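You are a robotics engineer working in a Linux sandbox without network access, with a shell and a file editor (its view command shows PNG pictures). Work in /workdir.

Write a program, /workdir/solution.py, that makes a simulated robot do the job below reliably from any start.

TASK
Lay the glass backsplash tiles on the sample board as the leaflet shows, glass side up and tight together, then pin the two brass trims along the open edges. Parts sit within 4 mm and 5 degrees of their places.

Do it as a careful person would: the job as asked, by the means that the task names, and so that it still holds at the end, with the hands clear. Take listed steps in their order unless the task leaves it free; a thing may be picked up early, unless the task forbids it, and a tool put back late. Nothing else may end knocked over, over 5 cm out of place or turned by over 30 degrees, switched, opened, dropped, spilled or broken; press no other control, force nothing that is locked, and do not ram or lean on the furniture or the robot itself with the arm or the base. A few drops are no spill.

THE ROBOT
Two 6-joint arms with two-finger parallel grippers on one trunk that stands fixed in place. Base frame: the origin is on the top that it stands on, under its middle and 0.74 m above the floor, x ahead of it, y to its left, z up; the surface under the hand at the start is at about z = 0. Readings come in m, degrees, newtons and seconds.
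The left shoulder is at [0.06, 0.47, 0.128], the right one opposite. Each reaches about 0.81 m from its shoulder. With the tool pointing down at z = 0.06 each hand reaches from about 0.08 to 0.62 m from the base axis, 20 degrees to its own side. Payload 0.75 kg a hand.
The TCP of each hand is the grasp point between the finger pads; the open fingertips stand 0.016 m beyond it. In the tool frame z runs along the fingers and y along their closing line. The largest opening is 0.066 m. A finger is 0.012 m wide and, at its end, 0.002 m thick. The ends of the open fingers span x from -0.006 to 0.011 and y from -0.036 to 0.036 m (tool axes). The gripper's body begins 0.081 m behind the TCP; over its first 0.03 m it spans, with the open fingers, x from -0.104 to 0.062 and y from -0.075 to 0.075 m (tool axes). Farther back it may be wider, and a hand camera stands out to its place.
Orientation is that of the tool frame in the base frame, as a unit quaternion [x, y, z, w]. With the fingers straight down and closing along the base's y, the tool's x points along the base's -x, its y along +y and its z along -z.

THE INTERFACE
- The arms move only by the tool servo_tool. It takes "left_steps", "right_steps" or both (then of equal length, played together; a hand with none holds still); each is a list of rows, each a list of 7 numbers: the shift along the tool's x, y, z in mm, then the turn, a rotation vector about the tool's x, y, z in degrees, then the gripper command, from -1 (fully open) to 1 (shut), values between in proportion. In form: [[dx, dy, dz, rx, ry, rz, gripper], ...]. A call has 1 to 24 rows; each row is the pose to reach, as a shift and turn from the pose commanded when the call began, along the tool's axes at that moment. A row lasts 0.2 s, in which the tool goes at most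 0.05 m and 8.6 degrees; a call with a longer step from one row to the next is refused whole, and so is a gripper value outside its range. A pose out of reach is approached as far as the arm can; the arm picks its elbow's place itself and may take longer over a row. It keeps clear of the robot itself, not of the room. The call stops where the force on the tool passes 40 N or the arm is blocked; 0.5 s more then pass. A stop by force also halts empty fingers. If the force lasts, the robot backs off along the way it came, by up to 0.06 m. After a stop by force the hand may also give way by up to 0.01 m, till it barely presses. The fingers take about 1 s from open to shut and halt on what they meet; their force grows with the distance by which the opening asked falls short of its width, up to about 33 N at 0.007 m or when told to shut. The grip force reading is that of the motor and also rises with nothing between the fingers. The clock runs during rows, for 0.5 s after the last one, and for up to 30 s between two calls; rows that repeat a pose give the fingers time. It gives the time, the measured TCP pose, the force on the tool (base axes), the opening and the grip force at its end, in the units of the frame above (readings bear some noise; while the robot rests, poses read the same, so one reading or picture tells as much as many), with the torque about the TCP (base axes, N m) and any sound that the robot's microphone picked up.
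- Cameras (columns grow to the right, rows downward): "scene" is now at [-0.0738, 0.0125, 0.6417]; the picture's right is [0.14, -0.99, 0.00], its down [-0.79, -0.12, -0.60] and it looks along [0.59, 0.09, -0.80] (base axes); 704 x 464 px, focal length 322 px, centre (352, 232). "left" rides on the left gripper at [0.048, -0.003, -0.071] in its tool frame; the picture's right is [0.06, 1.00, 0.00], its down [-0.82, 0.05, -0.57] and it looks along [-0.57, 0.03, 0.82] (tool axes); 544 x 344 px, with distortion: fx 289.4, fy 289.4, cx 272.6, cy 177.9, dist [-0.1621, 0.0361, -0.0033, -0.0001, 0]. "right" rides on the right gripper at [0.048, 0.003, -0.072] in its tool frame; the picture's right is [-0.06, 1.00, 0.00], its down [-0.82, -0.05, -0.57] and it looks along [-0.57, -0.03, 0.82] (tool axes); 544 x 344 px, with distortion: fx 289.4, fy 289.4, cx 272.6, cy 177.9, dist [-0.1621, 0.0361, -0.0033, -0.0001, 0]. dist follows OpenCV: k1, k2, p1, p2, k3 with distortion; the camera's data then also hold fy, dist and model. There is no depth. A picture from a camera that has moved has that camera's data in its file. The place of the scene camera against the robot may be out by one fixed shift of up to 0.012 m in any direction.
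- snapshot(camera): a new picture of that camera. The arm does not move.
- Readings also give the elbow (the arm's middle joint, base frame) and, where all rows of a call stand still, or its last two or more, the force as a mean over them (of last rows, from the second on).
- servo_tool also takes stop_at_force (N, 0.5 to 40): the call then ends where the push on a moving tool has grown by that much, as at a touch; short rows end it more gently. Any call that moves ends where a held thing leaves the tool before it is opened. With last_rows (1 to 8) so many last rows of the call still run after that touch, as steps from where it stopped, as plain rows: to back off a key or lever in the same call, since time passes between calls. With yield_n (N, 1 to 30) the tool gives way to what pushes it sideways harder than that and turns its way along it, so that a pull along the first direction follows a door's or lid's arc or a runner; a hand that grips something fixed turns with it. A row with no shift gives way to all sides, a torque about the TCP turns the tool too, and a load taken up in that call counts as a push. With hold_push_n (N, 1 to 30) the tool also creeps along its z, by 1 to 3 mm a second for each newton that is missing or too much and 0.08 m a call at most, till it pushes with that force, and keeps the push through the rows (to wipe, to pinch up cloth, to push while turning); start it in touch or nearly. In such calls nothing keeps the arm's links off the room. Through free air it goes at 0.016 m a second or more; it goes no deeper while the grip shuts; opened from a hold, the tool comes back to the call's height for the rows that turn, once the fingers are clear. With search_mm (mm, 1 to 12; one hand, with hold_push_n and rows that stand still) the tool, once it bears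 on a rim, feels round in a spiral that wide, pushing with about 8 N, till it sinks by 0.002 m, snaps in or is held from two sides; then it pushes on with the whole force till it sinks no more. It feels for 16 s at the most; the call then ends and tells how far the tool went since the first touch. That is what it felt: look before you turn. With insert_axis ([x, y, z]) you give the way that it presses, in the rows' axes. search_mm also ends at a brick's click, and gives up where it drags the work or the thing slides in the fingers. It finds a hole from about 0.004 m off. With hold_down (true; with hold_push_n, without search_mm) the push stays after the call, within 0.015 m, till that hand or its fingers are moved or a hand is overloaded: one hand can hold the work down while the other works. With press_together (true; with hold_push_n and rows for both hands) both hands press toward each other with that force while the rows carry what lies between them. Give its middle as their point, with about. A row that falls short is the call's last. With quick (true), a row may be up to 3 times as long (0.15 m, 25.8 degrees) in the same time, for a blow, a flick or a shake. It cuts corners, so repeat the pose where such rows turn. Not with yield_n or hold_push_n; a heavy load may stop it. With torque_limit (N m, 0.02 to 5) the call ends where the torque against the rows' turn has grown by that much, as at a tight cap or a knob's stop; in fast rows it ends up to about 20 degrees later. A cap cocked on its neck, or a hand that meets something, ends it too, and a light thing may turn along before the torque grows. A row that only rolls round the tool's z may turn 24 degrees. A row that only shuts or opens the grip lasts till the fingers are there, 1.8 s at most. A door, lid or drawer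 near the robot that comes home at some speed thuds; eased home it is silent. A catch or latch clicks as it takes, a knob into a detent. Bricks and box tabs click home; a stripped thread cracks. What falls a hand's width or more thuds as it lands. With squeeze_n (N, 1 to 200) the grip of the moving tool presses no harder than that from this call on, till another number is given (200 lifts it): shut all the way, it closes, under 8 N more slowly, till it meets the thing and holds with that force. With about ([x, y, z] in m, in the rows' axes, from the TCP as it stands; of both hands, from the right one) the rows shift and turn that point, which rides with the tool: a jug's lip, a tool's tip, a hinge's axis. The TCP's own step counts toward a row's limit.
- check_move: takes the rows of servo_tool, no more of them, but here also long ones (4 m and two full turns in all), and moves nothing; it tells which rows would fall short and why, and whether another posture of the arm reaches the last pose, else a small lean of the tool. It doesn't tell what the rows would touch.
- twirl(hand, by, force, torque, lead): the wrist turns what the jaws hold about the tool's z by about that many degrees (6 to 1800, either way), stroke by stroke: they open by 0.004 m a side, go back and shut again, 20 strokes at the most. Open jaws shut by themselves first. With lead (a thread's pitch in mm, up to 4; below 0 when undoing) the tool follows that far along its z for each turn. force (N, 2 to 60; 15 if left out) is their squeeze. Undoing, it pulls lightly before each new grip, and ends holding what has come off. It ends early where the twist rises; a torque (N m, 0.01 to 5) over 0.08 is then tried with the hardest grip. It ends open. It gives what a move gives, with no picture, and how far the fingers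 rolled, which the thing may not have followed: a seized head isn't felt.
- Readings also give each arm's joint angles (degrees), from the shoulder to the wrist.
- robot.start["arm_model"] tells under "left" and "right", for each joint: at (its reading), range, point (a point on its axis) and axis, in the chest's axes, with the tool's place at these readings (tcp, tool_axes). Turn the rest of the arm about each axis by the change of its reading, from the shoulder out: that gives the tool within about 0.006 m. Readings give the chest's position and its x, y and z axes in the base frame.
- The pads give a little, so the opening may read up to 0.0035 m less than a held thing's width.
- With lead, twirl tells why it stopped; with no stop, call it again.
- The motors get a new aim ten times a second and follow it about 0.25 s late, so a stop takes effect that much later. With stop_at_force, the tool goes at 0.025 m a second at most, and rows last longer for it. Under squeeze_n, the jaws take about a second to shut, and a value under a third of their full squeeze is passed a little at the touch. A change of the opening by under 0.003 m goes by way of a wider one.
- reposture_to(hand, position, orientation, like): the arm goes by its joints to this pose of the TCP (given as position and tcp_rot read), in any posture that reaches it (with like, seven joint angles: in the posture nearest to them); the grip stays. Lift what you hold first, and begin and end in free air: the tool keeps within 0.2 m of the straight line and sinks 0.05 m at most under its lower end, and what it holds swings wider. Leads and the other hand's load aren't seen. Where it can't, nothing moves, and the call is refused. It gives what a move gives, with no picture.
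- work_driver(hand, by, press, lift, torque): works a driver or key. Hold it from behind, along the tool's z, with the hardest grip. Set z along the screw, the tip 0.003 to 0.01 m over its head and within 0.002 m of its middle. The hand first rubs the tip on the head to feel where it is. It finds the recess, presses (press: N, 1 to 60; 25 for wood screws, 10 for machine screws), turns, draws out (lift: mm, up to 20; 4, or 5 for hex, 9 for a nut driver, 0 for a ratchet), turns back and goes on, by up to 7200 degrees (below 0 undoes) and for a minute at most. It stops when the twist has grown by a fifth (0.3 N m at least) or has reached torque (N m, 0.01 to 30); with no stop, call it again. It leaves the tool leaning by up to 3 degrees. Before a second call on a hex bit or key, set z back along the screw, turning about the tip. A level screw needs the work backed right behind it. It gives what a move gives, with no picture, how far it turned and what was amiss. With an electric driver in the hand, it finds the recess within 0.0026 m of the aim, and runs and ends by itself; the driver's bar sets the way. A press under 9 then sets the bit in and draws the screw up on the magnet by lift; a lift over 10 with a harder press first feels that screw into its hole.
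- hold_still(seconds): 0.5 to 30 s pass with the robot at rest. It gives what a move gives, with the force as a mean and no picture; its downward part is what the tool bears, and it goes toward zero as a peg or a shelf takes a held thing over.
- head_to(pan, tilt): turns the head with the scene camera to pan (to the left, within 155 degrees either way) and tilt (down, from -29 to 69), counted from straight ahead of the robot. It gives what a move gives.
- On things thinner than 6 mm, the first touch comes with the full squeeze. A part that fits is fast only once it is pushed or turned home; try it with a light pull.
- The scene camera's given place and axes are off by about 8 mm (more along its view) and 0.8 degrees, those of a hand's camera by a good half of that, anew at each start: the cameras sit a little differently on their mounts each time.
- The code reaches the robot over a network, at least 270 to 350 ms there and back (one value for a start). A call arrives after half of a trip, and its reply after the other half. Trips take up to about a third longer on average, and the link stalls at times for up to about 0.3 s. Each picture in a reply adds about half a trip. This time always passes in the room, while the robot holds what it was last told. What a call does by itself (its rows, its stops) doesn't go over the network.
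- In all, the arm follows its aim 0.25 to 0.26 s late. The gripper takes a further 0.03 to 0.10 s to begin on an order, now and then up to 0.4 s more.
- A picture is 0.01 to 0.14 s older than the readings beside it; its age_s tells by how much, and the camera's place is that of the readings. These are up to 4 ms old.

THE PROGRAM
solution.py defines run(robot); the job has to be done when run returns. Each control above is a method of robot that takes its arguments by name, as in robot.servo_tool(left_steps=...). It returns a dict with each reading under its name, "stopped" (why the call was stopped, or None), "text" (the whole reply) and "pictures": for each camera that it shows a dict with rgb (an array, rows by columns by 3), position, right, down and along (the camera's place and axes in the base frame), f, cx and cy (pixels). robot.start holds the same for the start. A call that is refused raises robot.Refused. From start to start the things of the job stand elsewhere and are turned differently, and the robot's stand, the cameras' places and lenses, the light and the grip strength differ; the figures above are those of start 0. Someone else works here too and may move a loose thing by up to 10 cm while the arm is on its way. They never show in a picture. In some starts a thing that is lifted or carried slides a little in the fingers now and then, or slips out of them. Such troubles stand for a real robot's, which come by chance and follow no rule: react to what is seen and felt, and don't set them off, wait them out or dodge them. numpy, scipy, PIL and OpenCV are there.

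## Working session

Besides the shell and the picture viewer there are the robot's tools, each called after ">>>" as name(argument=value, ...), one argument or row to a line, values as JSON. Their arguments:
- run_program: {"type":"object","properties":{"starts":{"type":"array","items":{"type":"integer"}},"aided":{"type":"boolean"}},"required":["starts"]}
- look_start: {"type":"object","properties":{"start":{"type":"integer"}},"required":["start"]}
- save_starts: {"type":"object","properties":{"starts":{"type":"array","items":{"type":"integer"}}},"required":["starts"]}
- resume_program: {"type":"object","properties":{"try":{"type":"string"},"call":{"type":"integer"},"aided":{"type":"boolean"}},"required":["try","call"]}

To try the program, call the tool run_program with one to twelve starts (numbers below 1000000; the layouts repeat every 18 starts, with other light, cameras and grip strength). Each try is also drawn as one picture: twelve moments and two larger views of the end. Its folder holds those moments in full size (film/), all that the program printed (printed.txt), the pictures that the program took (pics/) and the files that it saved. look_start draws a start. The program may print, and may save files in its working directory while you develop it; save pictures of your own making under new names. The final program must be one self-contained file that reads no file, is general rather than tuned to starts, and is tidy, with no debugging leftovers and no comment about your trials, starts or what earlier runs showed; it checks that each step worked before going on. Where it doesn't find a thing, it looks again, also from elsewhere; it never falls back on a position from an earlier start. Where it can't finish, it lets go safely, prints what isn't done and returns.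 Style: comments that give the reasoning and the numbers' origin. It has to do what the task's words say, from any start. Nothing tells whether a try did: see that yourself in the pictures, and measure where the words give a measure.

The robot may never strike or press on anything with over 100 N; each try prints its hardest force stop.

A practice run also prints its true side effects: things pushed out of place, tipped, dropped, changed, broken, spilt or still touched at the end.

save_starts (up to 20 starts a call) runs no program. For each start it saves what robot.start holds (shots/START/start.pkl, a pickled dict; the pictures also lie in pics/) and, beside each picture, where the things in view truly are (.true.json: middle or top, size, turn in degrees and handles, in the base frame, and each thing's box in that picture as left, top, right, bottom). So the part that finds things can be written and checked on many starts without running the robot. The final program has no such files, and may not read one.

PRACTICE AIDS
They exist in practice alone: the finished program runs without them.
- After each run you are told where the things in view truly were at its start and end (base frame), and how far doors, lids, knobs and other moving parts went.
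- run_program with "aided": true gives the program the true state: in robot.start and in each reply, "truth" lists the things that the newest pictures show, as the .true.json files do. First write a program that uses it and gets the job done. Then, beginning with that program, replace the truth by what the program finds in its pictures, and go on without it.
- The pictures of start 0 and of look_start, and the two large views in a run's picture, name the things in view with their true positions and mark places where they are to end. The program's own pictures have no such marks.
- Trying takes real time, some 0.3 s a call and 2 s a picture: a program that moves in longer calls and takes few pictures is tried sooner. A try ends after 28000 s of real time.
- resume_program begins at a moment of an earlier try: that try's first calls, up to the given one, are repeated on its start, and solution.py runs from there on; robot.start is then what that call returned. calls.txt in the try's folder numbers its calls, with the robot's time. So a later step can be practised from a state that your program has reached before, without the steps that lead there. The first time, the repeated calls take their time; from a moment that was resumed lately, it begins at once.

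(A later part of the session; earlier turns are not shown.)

View /workdir/v/a.png

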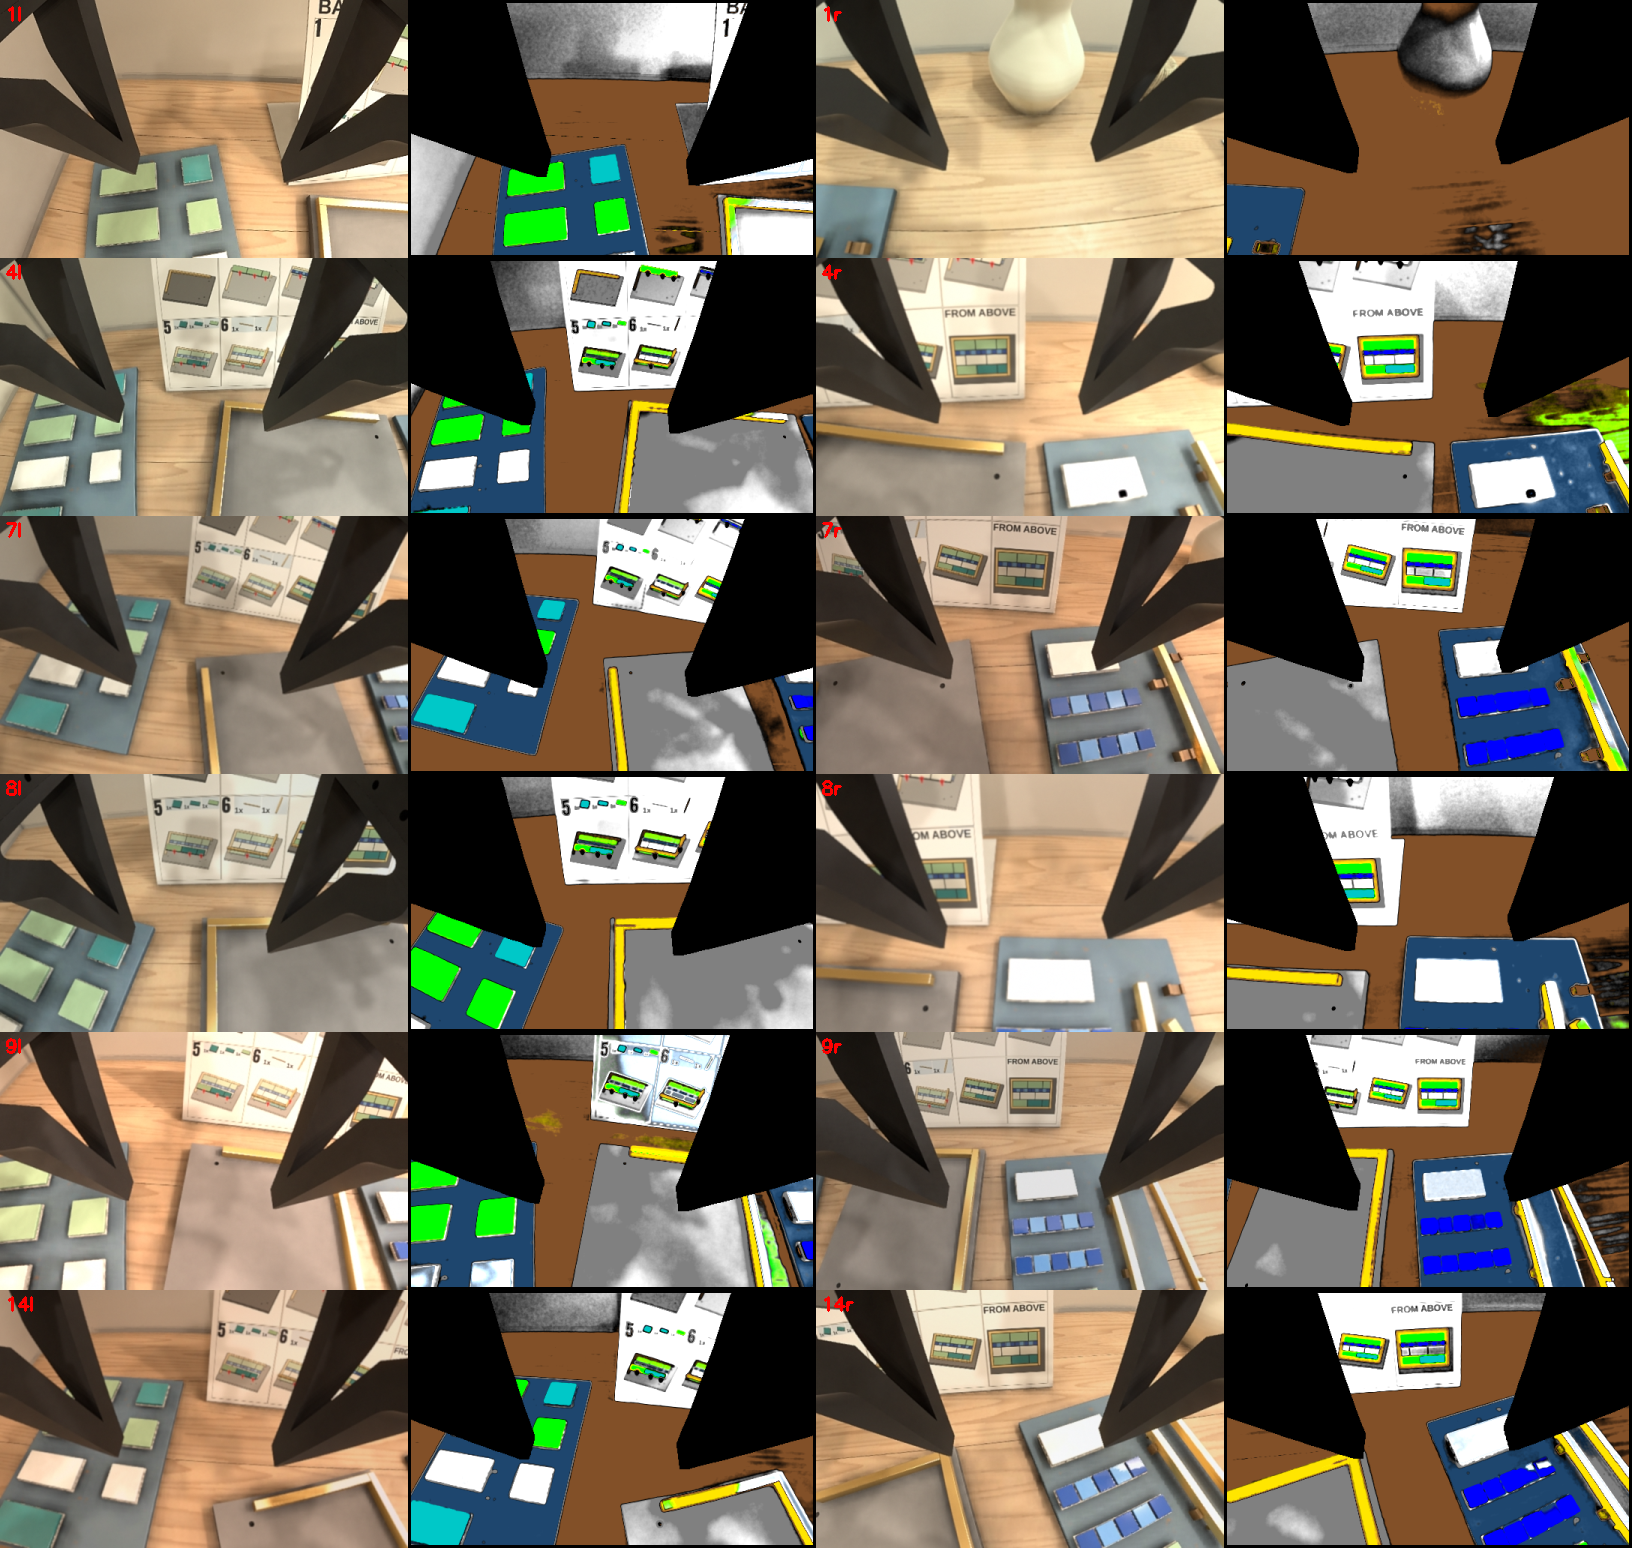

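```bash
cd /workdir && ls -la . src dev && cat build.sh && cat src/p1_geometry.py
```

```text
.:
total 52
drwxr-xr-x  9 agent agent 4096 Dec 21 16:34 .
drwxr-xr-x 22 root  root  4096 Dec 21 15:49 ..
-rwxr-xr-x  1 agent agent  185 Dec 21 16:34 build.sh
drwxr-xr-x  2 agent agent 4096 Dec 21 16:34 dev
drwxr-xr-x  2 agent agent 4096 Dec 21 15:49 pics
drwxr-xr-x  8 agent agent 4096 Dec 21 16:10 runs
drwxr-xr-x 20 agent agent 4096 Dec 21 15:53 shots
-rw-r--r--  1 agent agent 4689 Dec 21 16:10 solution.py
drwxr-xr-x  2 agent agent 4096 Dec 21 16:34 src
drwxr-xr-x  3 agent agent 4096 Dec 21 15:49 start0
drwxr-xr-x  2 agent agent 4096 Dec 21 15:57 v

dev:
total 200
drwxr-xr-x 2 agent agent   4096 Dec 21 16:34 .
drwxr-xr-x 9 agent agent   4096 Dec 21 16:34 ..
-rw-r--r-- 1 agent agent   2074 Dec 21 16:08 an1.py
-rw-r--r-- 1 agent agent    753 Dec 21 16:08 an2.py
-rw-r--r-- 1 agent agent    545 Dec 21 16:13 an3.py
-rw-r--r-- 1 agent agent   4062 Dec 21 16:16 an4.py
-rw-r--r-- 1 agent agent   5685 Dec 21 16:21 an5.py
-rw-r--r-- 1 agent agent   1870 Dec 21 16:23 an6.py
-rw-r--r-- 1 agent agent   1090 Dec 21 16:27 an7.py
-rw-r--r-- 1 agent agent    693 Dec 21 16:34 an8.py
-rw-r--r-- 1 agent agent 116969 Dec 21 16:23 boardfit.pkl
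-rw-r--r-- 1 agent agent   1236 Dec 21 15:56 e1.py
-rw-r--r-- 1 agent agent   1789 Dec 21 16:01 e2.py
-rw-r--r-- 1 agent agent   1111 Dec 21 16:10 e3.py
-rw-r--r-- 1 agent agent   2213 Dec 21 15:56 explib.py
-rw-r--r-- 1 agent agent   3285 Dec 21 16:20 fingerfit.pkl
-rw-r--r-- 1 agent agent   1365 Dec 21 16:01 kin0.py
-rw-r--r-- 1 agent agent   2075 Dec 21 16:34 t.py
-rw-r--r-- 1 agent agent    863 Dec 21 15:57 view.py
-rw-r--r-- 1 agent agent   4824 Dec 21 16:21 vis0.py

src:
total 36
drwxr-xr-x 2 agent agent  4096 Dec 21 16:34 .
drwxr-xr-x 9 agent agent  4096 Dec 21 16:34 ..
-rw-r--r-- 1 agent agent  8097 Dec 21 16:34 p1_geometry.py
-rw-r--r-- 1 agent agent 20464 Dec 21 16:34 p2_vision.py
#!/bin/bash
# build.sh [extra files...]: concatenates the parts into solution.py
cd /workdir; cat src/p?_*.py "$@" > solution.py; python3 -m py_compile solution.py && wc -l solution.py
import itertools
import math
from collections import namedtuple

import cv2
import numpy as np
from scipy.spatial.transform import Rotation

MM = 0.001
DEG = math.pi / 180


# ---------------------------------------------------------------------------
# Poses: 4 x 4 matrices in metres
# ---------------------------------------------------------------------------

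def shift(x=0.0, y=0.0, z=0.0):
    pose = np.eye(4)
    pose[:3, 3] = x, y, z
    return pose


def turn(axis, angle):
    """A turn about x (0), y (1) or z (2)."""
    i, j = (axis + 1) % 3, (axis + 2) % 3
    pose = np.eye(4)
    pose[i, i] = pose[j, j] = math.cos(angle)
    pose[j, i] = math.sin(angle)
    pose[i, j] = -pose[j, i]
    return pose


def inverse(pose):
    back = np.eye(4)
    back[:3, :3] = pose[:3, :3].T
    back[:3, 3] = -pose[:3, :3].T @ pose[:3, 3]
    return back


def apply(pose, points):
    return np.asarray(points) @ pose[:3, :3].T + pose[:3, 3]


def to_pose(step):
    """The pose of a step, which is a shift followed by a rotation vector."""
    pose = shift(*step[:3])
    pose[:3, :3] = Rotation.from_rotvec(step[3:]).as_matrix()
    return pose


def to_step(pose):
    return np.r_[pose[:3, 3], Rotation.from_matrix(pose[:3, :3]).as_rotvec()]


def frame(axes, origin):
    """A pose from rounded axes (as columns), made exactly square."""
    u, _, v = np.linalg.svd(axes)
    pose = shift(*origin)
    pose[:3, :3] = u @ v
    return pose


def adjoint(pose):
    """Carries a small step from the axes of a pose to those of its parent."""
    axes = pose[:3, :3]
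    return np.block([[axes, np.cross(pose[:3, 3], axes.T).T], [np.zeros((3, 3)), axes]])


def spread(*sigmas):
    """The covariance of a step from (mm, degrees) or from six such figures."""
    sigmas = np.repeat(sigmas, 6 // len(sigmas))
    return np.diag((sigmas * np.repeat([MM, DEG], 3)) ** 2)


def heading(pose):
    return math.atan2(pose[1, 0], pose[0, 0])


def level(pose):
    """The same place and heading, without any tilt."""
    return shift(*pose[:3, 3]) @ turn(2, heading(pose))


def wrap(angle):
    return (angle + math.pi) % (2 * math.pi) - math.pi


def distance(a, b):
    return float(np.linalg.norm(a[:3, 3] - b[:3, 3]))


def ramp(value, zero, one):
    return np.clip((value - zero) / (one - zero), 0, 1)


# ---------------------------------------------------------------------------
# The things of the job. Sizes were measured in hand-camera pictures.
# ---------------------------------------------------------------------------

Box = namedtuple("Box", "low high colour")
Kind = namedtuple("Kind", "name size colour")


def box_mm(low, high, colour):
    return Box(np.array(low) * MM, np.array(high) * MM, colour)


def kind_mm(name, size, colour):
    return Kind(name, tuple(length * MM for length in size), colour)


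# The board's frame lies in the middle of its top face, x to the right and y
# upward as the leaflet draws it, with the fixed brass rails at left and top.
SLAB = box_mm((-155, -122.5, -20), (155, 122.5, 0), "grey")
RAILS = [box_mm((-147, -72.5, 0), (-135, 114.5, 14), "brass"),
         box_mm((-147, 102.5, 0), (127, 114.5, 14), "brass")]
CORNER = np.array([-135, 102.5]) * MM
BOARD_TOP = 20 * MM
HOLES = np.array([(-122.0, -79.0), (90.0, -79.0), (121.5, -59.5), (121.5, 77.5)]) * MM
HOLE_RADIUS = 3.35 * MM

# A part's frame lies in its middle, x along it and z toward its show side.
GREEN = kind_mm("green tile", (100, 50, 8), "green")
GREEN_HALF = kind_mm("green half tile", (50, 50, 8), "green")
WHITE = kind_mm("white tile", (100, 50, 8), "white")
WHITE_HALF = kind_mm("white half tile", (50, 50, 8), "white")
TEAL = kind_mm("teal tile", (100, 50, 8), "teal")
TEAL_HALF = kind_mm("teal half tile", (50, 50, 8), "teal")
MOSAIC = kind_mm("blue mosaic strip", (125, 25, 8), "blue")
LONG_TRIM = kind_mm("long brass trim", (262, 12, 14), "brass")
SHORT_TRIM = kind_mm("short brass trim", (187, 12, 14), "brass")
PIN_LENGTH, PIN_RADIUS, PIN_FROM_END = 9 * MM, 2.5 * MM, 25 * MM

# Steps 2 to 5 of the leaflet: the rows from the top rail down, each from the
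# left rail on. Step 6 pins the trims; each lies over its pair of holes.
ROWS = [(GREEN, GREEN, GREEN_HALF), (MOSAIC, MOSAIC),
        (WHITE_HALF, WHITE, WHITE), (GREEN, TEAL, TEAL_HALF)]
TRIMS = [(LONG_TRIM, HOLES[:2]), (SHORT_TRIM, HOLES[2:])]


def part_box(kind):
    half = np.array(kind.size) / 2
    return Box(-half, half, kind.colour)


def box_corners(box):
    return np.array(list(itertools.product(*zip(box.low, box.high))))


def box_distance(box, points):
    """How far points lie outside a box; zero within it."""
    return np.linalg.norm(np.maximum(np.maximum(box.low - points, points - box.high), 0), axis=-1)


def same_looks(kind):
    """The turns about a part's z that leave it looking the same."""
    count = 4 if kind.size[0] == kind.size[1] else 2
    return [turn(2, 2 * math.pi * k / count) for k in range(count)]


# ---------------------------------------------------------------------------
# The arms. Link lengths are those of robot.start["arm_model"].
# ---------------------------------------------------------------------------

SIDES = {"left": -1, "right": 1}
UPPER_ARM, UPPER_ARM_BEND = math.hypot(0.06, 0.3), math.atan2(0.06, 0.3)
FOREARM, WRIST_TO_TCP = 0.3, 0.1997
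# "The hand" here is the middle of the fingertips' edge, with the tool's axes.
TCP_TO_HAND = shift(4.3 * MM, 0, 16 * MM)
TIP_HALF_WIDTH = 4.9 * MM
FULL_GAP = 66 * MM
POINTING_DOWN = turn(1, math.pi)
# The joints' ranges less a margin. The elbow stays bent and the wrist folded,
# clear of the postures in which small moves of the hand swing the joints.
JOINT_LOW = np.array([-150, -90, 32, -150, 20, -168]) * DEG
JOINT_HIGH = np.array([150, 66, 165, 150, 120, 168]) * DEG


def shoulder(side):
    return np.array([0.06, -0.47 * SIDES[side], 0.1281])


def arm_frames(side, joints):
    """The poses of the elbow, the wrist and the hand."""
    elbow = (shift(*shoulder(side)) @ turn(2, joints[0]) @ turn(1, joints[1])
             @ shift(0.06, 0, 0.3) @ turn(1, joints[2]))
    wrist = elbow @ shift(z=FOREARM) @ turn(2, joints[3]) @ turn(1, joints[4])
    return elbow, wrist, wrist @ turn(2, joints[5]) @ shift(z=WRIST_TO_TCP) @ TCP_TO_HAND


def forward(side, joints):
    return arm_frames(side, joints)[2]


def backward(side, hand):
    """The joints (elbow up) that put the hand at a pose; None out of reach."""
    x, y, z = apply(hand, -TCP_TO_HAND[:3, 3] - (0, 0, WRIST_TO_TCP)) - shoulder(side)
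    out = math.hypot(x, y)
    cosine = (out * out + z * z - UPPER_ARM ** 2 - FOREARM ** 2) / (2 * UPPER_ARM * FOREARM)
    if abs(cosine) > 1:
        return None
    bend = math.acos(cosine)
    swing = math.atan2(y, x)
    lift = (math.atan2(out, z) - UPPER_ARM_BEND
            - math.atan2(FOREARM * math.sin(bend), UPPER_ARM + FOREARM * cosine))
    elbow = bend + UPPER_ARM_BEND
    rest = turn(1, -lift - elbow) @ turn(2, -swing) @ hand
    return np.array([swing, lift, elbow, math.atan2(rest[1, 2], rest[0, 2]),
                     math.acos(max(-1.0, min(1.0, rest[2, 2]))), math.atan2(rest[2, 1], -rest[2, 0])])


def given_mount(side):
    """The camera's pose on the hand as the robot reports it."""
    s = SIDES[side]
    axes = [[-0.0598 * s, -0.8157, -0.5755], [0.9982, -0.049 * s, -0.0342 * s], [0, -0.5765, 0.8171]]
    return inverse(TCP_TO_HAND) @ frame(np.array(axes), (0.048, 0.003 * s, -0.0714))


# A finger in the hand's frame (mm), y counted outward from its inner tip.
# Three straight edges of its silhouette serve to find the camera's true mount.
FINGER_EDGES = np.array([[(4.9, -0.1, 0), (-4.9, -0.1, 0)],
                         [(-4.9, -0.1, 0), (-21.55, 4.56, -46)],
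                         [(4.9, 1.82, 0), (14.1, 22.2, -46)]]) * MM
FINGER_OUTLINE = np.array([(-32, 7.5, -76), (-4.9, -0.1, 0), (4.9, -0.1, 0), (4.9, 1.8, 0),
                           (14.1, 22.2, -46), (17, 27, -58), (24, 29, -62), (26, 60, -62),
                           (-4, 80, -76)]) * MM


def on_finger(points, gap, sign):
    return (points + (0, gap / 2, 0)) * (1, sign, 1)
```

```bash
cd /workdir && cat src/p2_vision.py && cat dev/t.py && cat dev/view.py
```

```text
# ---------------------------------------------------------------------------
# Pictures
# ---------------------------------------------------------------------------

# Hues are log(R/G) and log(B/G), counted from the board's grey.
WOOD_HUE, TRAY_HUE, GREEN_HUE = (0.14, -0.22), (-0.19, 0.11), (-0.17, -0.19)
USUAL_CAST, CAST_SIGMA = np.array([0.06, -0.08]), 0.07
WOOD_OVER_GREY = 0.22  # the table is this much brighter than the board (log)
EDGE_NOISE = 0.35  # px, what is left of blur and bloom along a whole edge


class Picture:
    """A hand camera's picture, with the camera's pose and what the fingers hide."""

    def __init__(self, data, mount, hand, gap):
        self.data, self.mount, self.gap = data, mount, gap
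        self.camera = hand @ mount
        self.hand = hand
        self.rgb = cv2.GaussianBlur(data["rgb"].astype(np.float32), (0, 0), 0.6)
        self.size = np.array(self.rgb.shape[1::-1])
        self.free = self._free_of_fingers()
        self.colours = self._colours()

    def project(self, points):
        """Pixels of points in the camera's frame; far outside if out of view."""
        depth = np.maximum(points[..., 2], 1e-3)
        x, y = points[..., 0] / depth, points[..., 1] / depth
        # The lens model holds out to the picture's corners, a slope of about 1.4.
        squeeze = np.minimum(1, 1.9 / np.maximum(np.hypot(x, y), 1e-9))
        x, y = x * squeeze, y * squeeze
        k1, k2, p1, p2, k3 = self.data["dist"]
        r2 = x * x + y * y
        gain = 1 + r2 * (k1 + r2 * (k2 + r2 * k3))
        return np.stack([self.data["f"] * (x * gain + 2 * p1 * x * y + p2 * (r2 + 2 * x * x)) + self.data["cx"],
                         self.data["fy"] * (y * gain + 2 * p2 * x * y + p1 * (r2 + 2 * y * y)) + self.data["cy"]], -1)

    def pixels(self, points):
        """Pixels of points in the base frame."""
        return self.project(apply(inverse(self.camera), points))

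    def shows(self, pixels):
        return sample(self.free, pixels) > 0.99

    def _free_of_fingers(self):
        hidden = np.zeros(self.rgb.shape[:2], np.uint8)
        for sign in (1, -1):
            corners = on_finger(FINGER_OUTLINE, self.gap, sign)
            ring = np.linspace(corners, np.roll(corners, -1, 0), 12, axis=1).reshape(-1, 3)
            cv2.fillPoly(hidden, [np.round(self.project(apply(inverse(self.mount), ring))).astype(np.int32)], 1)
        hidden[[0, -1]] = hidden[:, [0, -1]] = 1
        return 1 - cv2.dilate(hidden, np.ones((7, 7), np.uint8)).astype(np.float32)

    def _colours(self):
        """For each material, a map from 0 to 1 of how much a pixel looks like it."""
        logs = np.log(self.rgb + 5)
        a, b, light = logs[..., 0] - logs[..., 1], logs[..., 2] - logs[..., 1], logs[..., 1]
        usable = (self.free > 0) & (self.rgb.max(2) < 250) & (self.rgb.max(2) > 50)
        cast = colour_cast(a[usable], b[usable])
        a, b = a - cast[0], b - cast[1]

        def near(hue, within):
            return ramp(np.hypot(a - hue[0], b - hue[1]), 2 * within, within)

        grey, wood = near((0, 0), 0.06), near(WOOD_HUE, 0.07)
        plain = np.r_[light[(grey > 0.9) & usable], light[(wood > 0.9) & (self.free > 0)] - WOOD_OVER_GREY]
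        light = light - (np.median(plain) if len(plain) > 500 else math.log(150))
        glare = ramp(self.rgb.min(2), 215, 245)
        white = np.maximum(near((-0.02, 0.01), 0.08) * ramp(light, 0.05, 0.35), glare)
        yellow = ramp(-b - 0.9 * a, 0.14, 0.26) * ramp(a, -0.14, -0.08)
        return {"grey": grey * ramp(light, -0.9, -0.6) * ramp(light, 0.5, 0.3),
                "wood": wood,
                "tray": near(TRAY_HUE, 0.07),
                "green": ramp(-a - b, 0.1, 0.22) * ramp(a, -0.02, -0.07) * ramp(b, -0.02, -0.08) * ramp(a, -0.4, -0.3),
                "teal": ramp(-a - 1.5 * np.abs(b - 0.02), 0.18, 0.32),
                "blue": ramp(b, 0.17, 0.25) * ramp(a, -0.03, -0.1),
                "white": white,
                "glare": glare,
                "yellow": yellow,
                "brass": np.maximum(yellow, glare),
                "dark": ramp(light, -0.25, -0.6)}


def sample(image, pixels):
    """Values of an image between its pixels; zero outside it."""
    pixels = np.asarray(pixels, np.float32)
    rows = pixels.reshape(-1, pixels.shape[-2] if pixels.ndim > 1 else 1, 2)
    values = cv2.remap(image, rows, None, cv2.INTER_LINEAR, borderMode=cv2.BORDER_CONSTANT)
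    return values.reshape(pixels.shape[:-1] + image.shape[2:])


def colour_cast(a, b):
    """The tint of light and camera: the offset that best explains the three large surfaces."""
    counts = np.histogram2d(a, b, bins=121, range=[(-0.605, 0.605)] * 2)[0]
    density = cv2.GaussianBlur(counts.astype(np.float32), (0, 0), 2.0)
    score = sum(np.roll(density, (-round(100 * da), -round(100 * db)), (0, 1)) * weight
                for (da, db), weight in (((0, 0), 1.0), (WOOD_HUE, 0.7), (TRAY_HUE, 1.0)))
    offsets = np.stack(np.mgrid[-60:61, -60:61], -1) / 100
    score = (score + 1e-6) * np.exp(-0.5 * np.sum(((offsets - USUAL_CAST) / CAST_SIGMA) ** 2, -1))
    return offsets[np.unravel_index(score.argmax(), score.shape)].astype(np.float32)


# ---------------------------------------------------------------------------
# Fitting known shapes to the edges in a picture
# ---------------------------------------------------------------------------

# Points along one edge, its direction, a point on its inner side, the material
# on that side, and whether that side is brighter (1), darker (-1) or either (0).
Edge = namedtuple("Edge", "points direction inner colour brighter")
Fit = namedtuple("Fit", "pose covariance support seen")


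def straight_edge(start, end, inner, colour, brighter=0):
    length = np.linalg.norm(end - start)
    count = max(3, round(length / (4 * MM)))
    places = (np.arange(count)[:, None] + 1) / (count + 1)
    return Edge(start + places * (end - start), (end - start) / length, inner, colour, brighter)


def box_edges(box, eye, top_only=False):
    """The edges of a box's silhouette as seen from eye, or those of its top face."""
    bounds, edges = np.array([box.low, box.high]), []
    faces = np.array([eye < box.low, eye > box.high])
    for along, i, j in itertools.product(range(3), (0, 1), (0, 1)):
        first, second = [axis for axis in range(3) if axis != along]
        upper, lower = along < 2 and j == 1, along < 2 and j == 0
        if not (upper if top_only else faces[i, first] != faces[j, second]):
            continue
        start, end = bounds.copy()
        start[first] = end[first] = bounds[i, first]
        start[second] = end[second] = bounds[j, second]
        inner = bounds.mean(0)
        if top_only:
            inner[2] = box.high[2]
        # A tile's glass lies on a white backing, which shows along its lower edges.
        backing = lower and box.colour not in ("grey", "brass")
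        edges.append(straight_edge(start, end, inner, None if backing else box.colour, int(backing)))
    return edges


def hole_edges():
    angles = np.arange(8) * math.pi / 4
    ring = np.c_[np.cos(angles), np.sin(angles), 0 * angles]
    return [Edge(np.r_[hole, 0] + HOLE_RADIUS * ring, np.cross((0, 0, 1), ring), np.r_[hole, 0], "dark", -1)
            for hole in HOLES]


def behind(box, points, eye, margin):
    """Which points a box, grown by margin, hides from eye."""
    rays = eye - points
    rays[np.abs(rays) < 1e-9] = 1e-9
    near, far = (box.low - margin - points) / rays, (box.high + margin - points) / rays
    return np.maximum(near, far).min(1) > np.maximum(np.minimum(near, far).max(1), 0)


class Shape:
    """Boxes, and maybe further edges, that move together."""

    def __init__(self, boxes, fixed_edges=(), plain=()):
        self.boxes, self.fixed_edges, self.plain = list(boxes), list(fixed_edges), list(plain)

    def edges(self, eye):
        """The edges that show from eye, which is given in the shape's own frame."""
        edges = [(edge, None) for edge in self.fixed_edges]
        edges += [(edge, box) for box in self.boxes for edge in box_edges(box, eye)]
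        shown = []
        for edge, owner in edges:
            keep = np.ones(len(edge.points), bool)
            for box in self.boxes + self.plain:
                if box is not owner:
                    keep &= ~behind(box, edge.points, eye, 0.7 * MM)
            shown.append((edge, keep))
        return shown


class Outline:
    """A shape's edge points as they fall in a picture at one pose."""

    def __init__(self, picture, shape, pose, covers=()):
        local = inverse(picture.camera) @ pose
        shown = shape.edges(inverse(local)[:3, 3])

        def gather(field):
            return np.concatenate([np.broadcast_to(getattr(edge, field), edge.points.shape) for edge, _ in shown])

        points, keep = gather("points"), np.concatenate([keep for _, keep in shown])
        which = np.repeat(np.arange(len(shown)), [len(keep) for _, keep in shown])
        for box, place in covers:
            keep &= ~behind(box, apply(inverse(place) @ pose, points), apply(inverse(place), picture.camera[:3, 3]), 2 * MM)
        pixels = picture.project(apply(local, points))
        keep &= picture.shows(pixels)
        self.points, self.pixels, self.which = points[keep], pixels[keep], which[keep]
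        self.edges, self.picture = [edge for edge, _ in shown], picture
        along = picture.project(apply(local, self.points + 1e-4 * gather("direction")[keep])) - self.pixels
        inward = picture.project(apply(local, self.points + 1e-3 * (gather("inner")[keep] - self.points))) - self.pixels
        self.spacing = np.linalg.norm(along, axis=1) * 40  # px between neighbouring points
        self.along = along / np.maximum(np.linalg.norm(along, axis=1, keepdims=True), 1e-12)
        across = self.along[:, ::-1] * (1, -1)
        self.outward = across * np.where(np.sum(across * inward, 1) > 0, -1, 1)[:, None]
        # How far each point moves outward in the picture for a step of the shape.
        moved = [picture.project(apply(local @ to_pose(1e-5 * step), self.points)) for step in np.eye(6)]
        self.slopes = np.sum((np.array(moved) - self.pixels) * self.outward, -1).T / 1e-5

    def strengths(self, reach):
        """How much it looks like this edge, from reach px inside to reach px outside."""
        offsets = np.arange(-reach - 2, reach + 3)
        pixels = self.pixels[:, None] + offsets[:, None] * self.outward[:, None]
        profile = sum(sample(self.picture.rgb, pixels + k * self.along[:, None]) for k in (-1.5, 0, 1.5)) / 3
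        change = profile[:, 1:-3] - profile[:, 3:-1]
        contrast = np.linalg.norm(change, axis=2)
        likeness = np.ones_like(contrast)
        for index in np.unique(self.which):
            edge, rows = self.edges[index], self.which == index
            if edge.colour:
                inside = sample(self.picture.colours[edge.colour], pixels[rows])
                likeness[rows] = 0.25 + 0.55 * inside[:, :-4] + 0.2 * np.maximum(inside[:, :-4] - inside[:, 4:], 0)
            contrast[rows] *= edge.brighter * change[rows].sum(2) >= 0
        peak = np.ones_like(contrast, bool)
        peak[:, [0, -1]] = False
        peak[:, 1:-1] = (contrast[:, 1:-1] >= contrast[:, 2:]) & (contrast[:, 1:-1] > contrast[:, :-2])
        # Grain gives contrasts up to about 10 grey levels, a real edge 30 or more.
        strength = peak * likeness * (contrast ** 2 / (contrast ** 2 + 20 ** 2)) * self.picture.shows(pixels[:, 2:-2])
        left, right = np.roll(contrast, 1, 1), np.roll(contrast, -1, 1)
        fraction = np.clip(0.5 * (left - right) / np.minimum(left - 2 * contrast + right, -1e-6), -0.5, 0.5)
        return strength, offsets[2:-2] + fraction


def likeliest_step(outline, covariance, tries=300):
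    """The step that brings most of an outline onto edges.

    Each try ties a few random points to edges that are still plausible for
    them, narrowing its pose as it goes. So stray edges can't trap the fit.
    """
    slopes, rng = outline.slopes, np.random.default_rng(0)
    sigmas = np.sqrt(np.einsum("ni,ij,nj->n", slopes, covariance, slopes))
    reach = int(np.clip(3 * np.percentile(sigmas, 80), 4, 50))
    strength, offsets = outline.strengths(reach)
    steps, spreads = np.zeros((tries, 6)), np.tile(covariance, (tries, 1, 1))
    # Short edges fix directions that long ones leave open, so they are drawn more often.
    chances = 1 / np.sqrt(np.bincount(outline.which)[outline.which])
    for _ in range(14):
        point = rng.choice(len(slopes), tries, p=chances / chances.sum())
        gain = np.einsum("tij,tj->ti", spreads, slopes[point])
        variance = np.sum(gain * slopes[point], 1) + 0.7 ** 2
        miss = offsets[point] - np.sum(steps * slopes[point], 1)[:, None]
        odds = np.cumsum(strength[point] ** 2 * np.exp(-0.25 * miss ** 2 / variance[:, None]), 1)
        drawn = rng.random(tries) * (odds[:, -1] + 0.03)
        tied = drawn < odds[:, -1]
        miss = miss[np.arange(tries), (odds > drawn[:, None]).argmax(1)]
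        steps += gain * (tied * miss / variance)[:, None]
        spreads -= gain[:, :, None] * gain[:, None] * (tied / variance)[:, None, None]
    soft = cv2.GaussianBlur(strength.astype(np.float32), (7, 1), 1.2) * 3
    columns = np.clip(np.round(steps @ slopes.T).astype(int) + reach, 0, 2 * reach)
    weights = np.minimum(1, 12 / np.bincount(outline.which)[outline.which]) ** 0.5
    scores = soft[np.arange(len(slopes)), columns] @ weights
    scores -= 0.25 * np.einsum("ti,ij,tj->t", steps, np.linalg.inv(covariance), steps)
    return steps[scores.argmax()]


def fit_shape(picture, shape, guess, covariance, covers=()):
    """Fits a shape near a guess, whose covariance is given in the shape's own axes.

    covers are (box, pose) pairs that may stand in front of it. The fit's support
    is the share of the outline that lies on fitting edges, seen its length in px.
    """
    pose, prior = guess, np.linalg.inv(covariance)
    outline = Outline(picture, shape, pose, covers)
    for stage in range(6):
        if len(outline.points) < 8:
            return Fit(guess, covariance, 0.0, 0.0)
        if stage < 2:
            step = likeliest_step(outline, covariance if stage == 0 else covariance / 6)
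        else:
            strength, offsets = outline.strengths(4)
            best = (strength * np.exp(-0.5 * (offsets / 1.5) ** 2)).argmax(1)
            strength, miss = (values[np.arange(len(best)), best] for values in (strength, offsets))
            # The errors along one edge go together: it counts as four points at most.
            weights = strength / (1 + (miss / 0.7) ** 2) ** 2 / EDGE_NOISE ** 2
            weights *= np.minimum(1, 4 / np.bincount(outline.which)[outline.which])
            information = prior + outline.slopes.T @ (outline.slopes * weights[:, None])
            step = np.linalg.solve(information, outline.slopes.T @ (weights * miss) - prior @ to_step(inverse(guess) @ pose))
        pose = pose @ to_pose(step)
        if stage < 5:
            outline = Outline(picture, shape, pose, covers)
    lengths = np.minimum(outline.spacing, 8)
    support = np.sum(lengths * ramp(strength, 0.1, 0.45) * ramp(np.abs(miss), 1.8, 1.0)) / lengths.sum()
    return Fit(pose, np.linalg.inv(information), float(support), float(lengths.sum()))


def finger_shape(gap):
    edges = []
    for sign in (1, -1):
        inner = on_finger(np.array([0, 6, -18]) * MM, gap, sign)
        edges += [straight_edge(*on_finger(ends, gap, sign), inner, None, -1) for ends in FINGER_EDGES]
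    return Shape([], edges)


def board_shape(laid=(), loose=()):
    """The board with the boxes of parts that lie in place, and of parts that only hide it."""
    return Shape(RAILS + list(laid), box_edges(SLAB, np.zeros(3), top_only=True) + hole_edges(), loose)


# ---------------------------------------------------------------------------
# Searching a picture for things whose place isn't known
# ---------------------------------------------------------------------------

WORK_AREA = np.array([(0.02, -0.75), (0.72, 0.75)])  # what the hands can reach on the table
SIGHT = 0.42  # farther from the camera, a pixel covers more than 1.5 mm


class PlanView:
    """A picture as seen from straight above, true to scale at one height."""

    def __init__(self, picture, height, cell):
        self.picture, self.height, self.cell = picture, height, cell
        eye, ahead = picture.camera[:3, 3], picture.camera[:3, 2]
        self.middle = eye[:2] + ahead[:2] * min((eye[2] - height) / max(-ahead[2], 0.1), 0.25)
        self.half = round(0.36 / cell)
        cells = np.stack(np.mgrid[-self.half:self.half + 1, -self.half:self.half + 1][::-1], -1)
        self.points = np.dstack([self.middle + cells * cell, np.full(cells.shape[:2], height)])
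        self.pixels = picture.pixels(self.points).astype(np.float32)
        near = np.linalg.norm(self.points[..., :2] - eye[:2], axis=2) < SIGHT
        inside = np.all((self.points[..., :2] > WORK_AREA[0]) & (self.points[..., :2] < WORK_AREA[1]), 2)
        self.shown = (picture.shows(self.pixels) & near & inside).astype(np.float32)

    def colour(self, name):
        return sample(self.picture.colours[name], self.pixels)

    def search(self, maps, angles, score, count):
        """The best few level poses for a pattern, as (score, pose).

        score gets a function mean(map, x, y, length, width), which gives at every
        cell the mean of a map over that rectangle in the pattern's axes, and the
        share of the rectangle that is shown.
        """
        size, found = 2 * self.half + 1, []
        layers = np.dstack([layer * self.shown for layer in maps] + [self.shown]).astype(np.float32)
        for angle in angles:
            warp = cv2.getRotationMatrix2D((self.half, self.half), angle / DEG, 1)
            turned = cv2.split(cv2.warpAffine(layers, warp, (size, size)))

            def mean(index, x, y, length, width):
                cells = tuple(2 * int(side / self.cell / 2) + 1 for side in (length, width))
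                offset = (-round(y / self.cell), -round(x / self.cell))
                total, shown = (np.roll(cv2.blur(turned[k], cells, borderType=cv2.BORDER_CONSTANT), offset, (0, 1))
                                for k in (index, -1))
                return total / (shown + 0.05), shown

            scores = score(mean).astype(np.float32)
            for _ in range(count):
                _, value, _, (column, row) = cv2.minMaxLoc(scores)
                place = (np.array([column, row]) - self.half) * self.cell
                found.append((value, shift(*self.middle, self.height) @ turn(2, angle) @ shift(*place)))
                cv2.circle(scores, (column, row), round(0.02 / self.cell), -9.0, -1)
        best = []
        for value, pose in sorted(found, key=lambda item: -item[0]):
            if len(best) < count and all(distance(pose, other) > 0.02 or abs(wrap(heading(pose) - heading(other))) > 25 * DEG
                                         for _, other in best):
                best.append((value, pose))
        return best


def sides_mean(mean, index, length, width, gap, band):
    """A map's means in bands along the four sides of a rectangle, gap outside it."""
    x, y = length / 2 + gap + band / 2, width / 2 + gap + band / 2
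    return ([mean(index, sign * x, 0, band, width) for sign in (1, -1)]
            + [mean(index, 0, sign * y, length, band) for sign in (1, -1)])


def board_guesses(picture):
    """Poses at which a grey slab shows, with brass where its rails belong."""
    plan = PlanView(picture, BOARD_TOP, 4 * MM)
    tiles = sum(plan.colour(name) for name in ("green", "teal", "blue", "white"))
    slab = np.minimum(plan.colour("grey") + 0.5 * tiles, 1)
    length, width = (SLAB.high - SLAB.low)[:2]

    def score(mean):
        inside, shown = mean(0, 0, 0, length, width)
        total = inside * ramp(shown, 0.1, 0.5)
        for outside, seen in sides_mean(mean, 0, length, width, 4 * MM, 20 * MM):
            total += 0.25 * (0.5 - outside) * ramp(seen, 0, 0.4) * inside
        for rail in RAILS:
            brass, seen = mean(1, *(rail.low + rail.high)[:2] / 2, *((rail.high - rail.low)[:2] + 16 * MM))
            total += 0.6 * (brass - 0.1) * ramp(seen, 0, 0.4) * inside
        return total

    return [pose for _, pose in plan.search([slab, plan.colour("brass")], np.arange(0, 360, 5) * DEG, score, 4)]


# common test imports: the real sources + loaders
import glob,pickle,json,time,sys,os
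for f in sorted(glob.glob('/workdir/src/p?_*.py')): exec(compile(open(f).read(),f,'exec'))
sys.path.insert(0,'/workdir/dev')
from view import sheet
np.set_printoptions(precision=2,suppress=True,linewidth=200)
U=np.array([1e3]*3+[1/DEG]*3)
def old(run):
    L=pickle.load(open(f'/workdir/runs/{run}/log.pkl','rb'));out=[];last=L[0];th={};hist=[]
    for d in L:
        if 'left_position' in d: last=d;hist.append(d)
        for t in d.get('truth',[]) or []:
            key=t['name']
            if key.endswith('tile') or 'strip' in key: key=key+str(t['centre'])
            th[key]=t
        for c,p in d.get('pictures',{}).items():
            if c!='scene': out.append(dict(h=c,p=p,r=last,th=dict(th),tag=d['tag'],hist=list(hist[-6:])))
    return out
def readhand(h,p): return frame(np.array([p['right'],p['down'],p['along']]).T,p['position'])@inverse(given_mount(h))
def upim(pic,s=1):
    im=np.ascontiguousarray(pic.data['rgb'][::-1,::-1,::-1]);return cv2.resize(im,None,fx=s,fy=s,interpolation=cv2.INTER_CUBIC) if s!=1 else im
def dots(im,pic,shape,pose,col=(0,0,255),s=1,covers=()):
    o=Outline(pic,shape,pose,covers)
    for u in o.pixels: cv2.circle(im,tuple(np.round(((pic.size-1-u+.5)*s-.5)*16).astype(int)),12 if s==1 else 20,col,-1,cv2.LINE_AA,4)
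    return im
def classim(pic):
    cols=dict(grey=(128,128,128),wood=(40,80,130),tray=(110,70,30),green=(0,255,0),teal=(200,200,0),blue=(255,0,0),white=(255,255,255),yellow=(0,230,255))
    im=sum(pic.colours[k][...,None]*np.array(c) for k,c in cols.items())*pic.free[...,None]
    return np.ascontiguousarray(np.clip(im,0,255).astype(np.uint8)[::-1,::-1])
def truepose(t,z=None): return shift(*t['centre'][:2],t['centre'][2] if z is None else z)@turn(2,t['yaw']*DEG)
def findmount(h,p,gap):
    mount=given_mount(h);pic=Picture(p,mount,np.eye(4),gap);pic.free[4:-4,4:-4]=1
    cov=adjoint(mount)@spread(4,4,5.5,.3,.3,.3)@adjoint(mount).T
    f=fit_shape(pic,finger_shape(gap),np.eye(4),cov);return inverse(f.pose)@mount,f
import pickle,cv2,numpy as np,sys
def pics(run):
    L=pickle.load(open(f'/workdir/runs/{run}/log.pkl','rb'))
    out=[]
    for d in L[1:]:
        for c,p in d.get('pictures',{}).items(): out.append((c,p,d))
    return out
def up(p,s=1,crop=None):
    im=np.ascontiguousarray(p['rgb'][::-1,::-1,::-1])
    if crop: im=im[crop[1]:crop[3],crop[0]:crop[2]]
    return cv2.resize(im,None,fx=s,fy=s,interpolation=cv2.INTER_CUBIC) if s!=1 else im.copy()
def sheet(ims,cols,name,labels=None):
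    h=max(i.shape[0] for i in ims);w=max(i.shape[1] for i in ims)
    rows=(len(ims)+cols-1)//cols
    S=np.zeros((rows*h,cols*w,3),np.uint8)
    for k,i in enumerate(ims):
        i=i.copy();cv2.putText(i,str(labels[k] if labels else k),(5,20),0,0.6,(0,0,255),2)
        S[k//cols*h:k//cols*h+i.shape[0],k%cols*w:k%cols*w+i.shape[1]]=i
    cv2.imwrite('/workdir/v/'+name,S)
```

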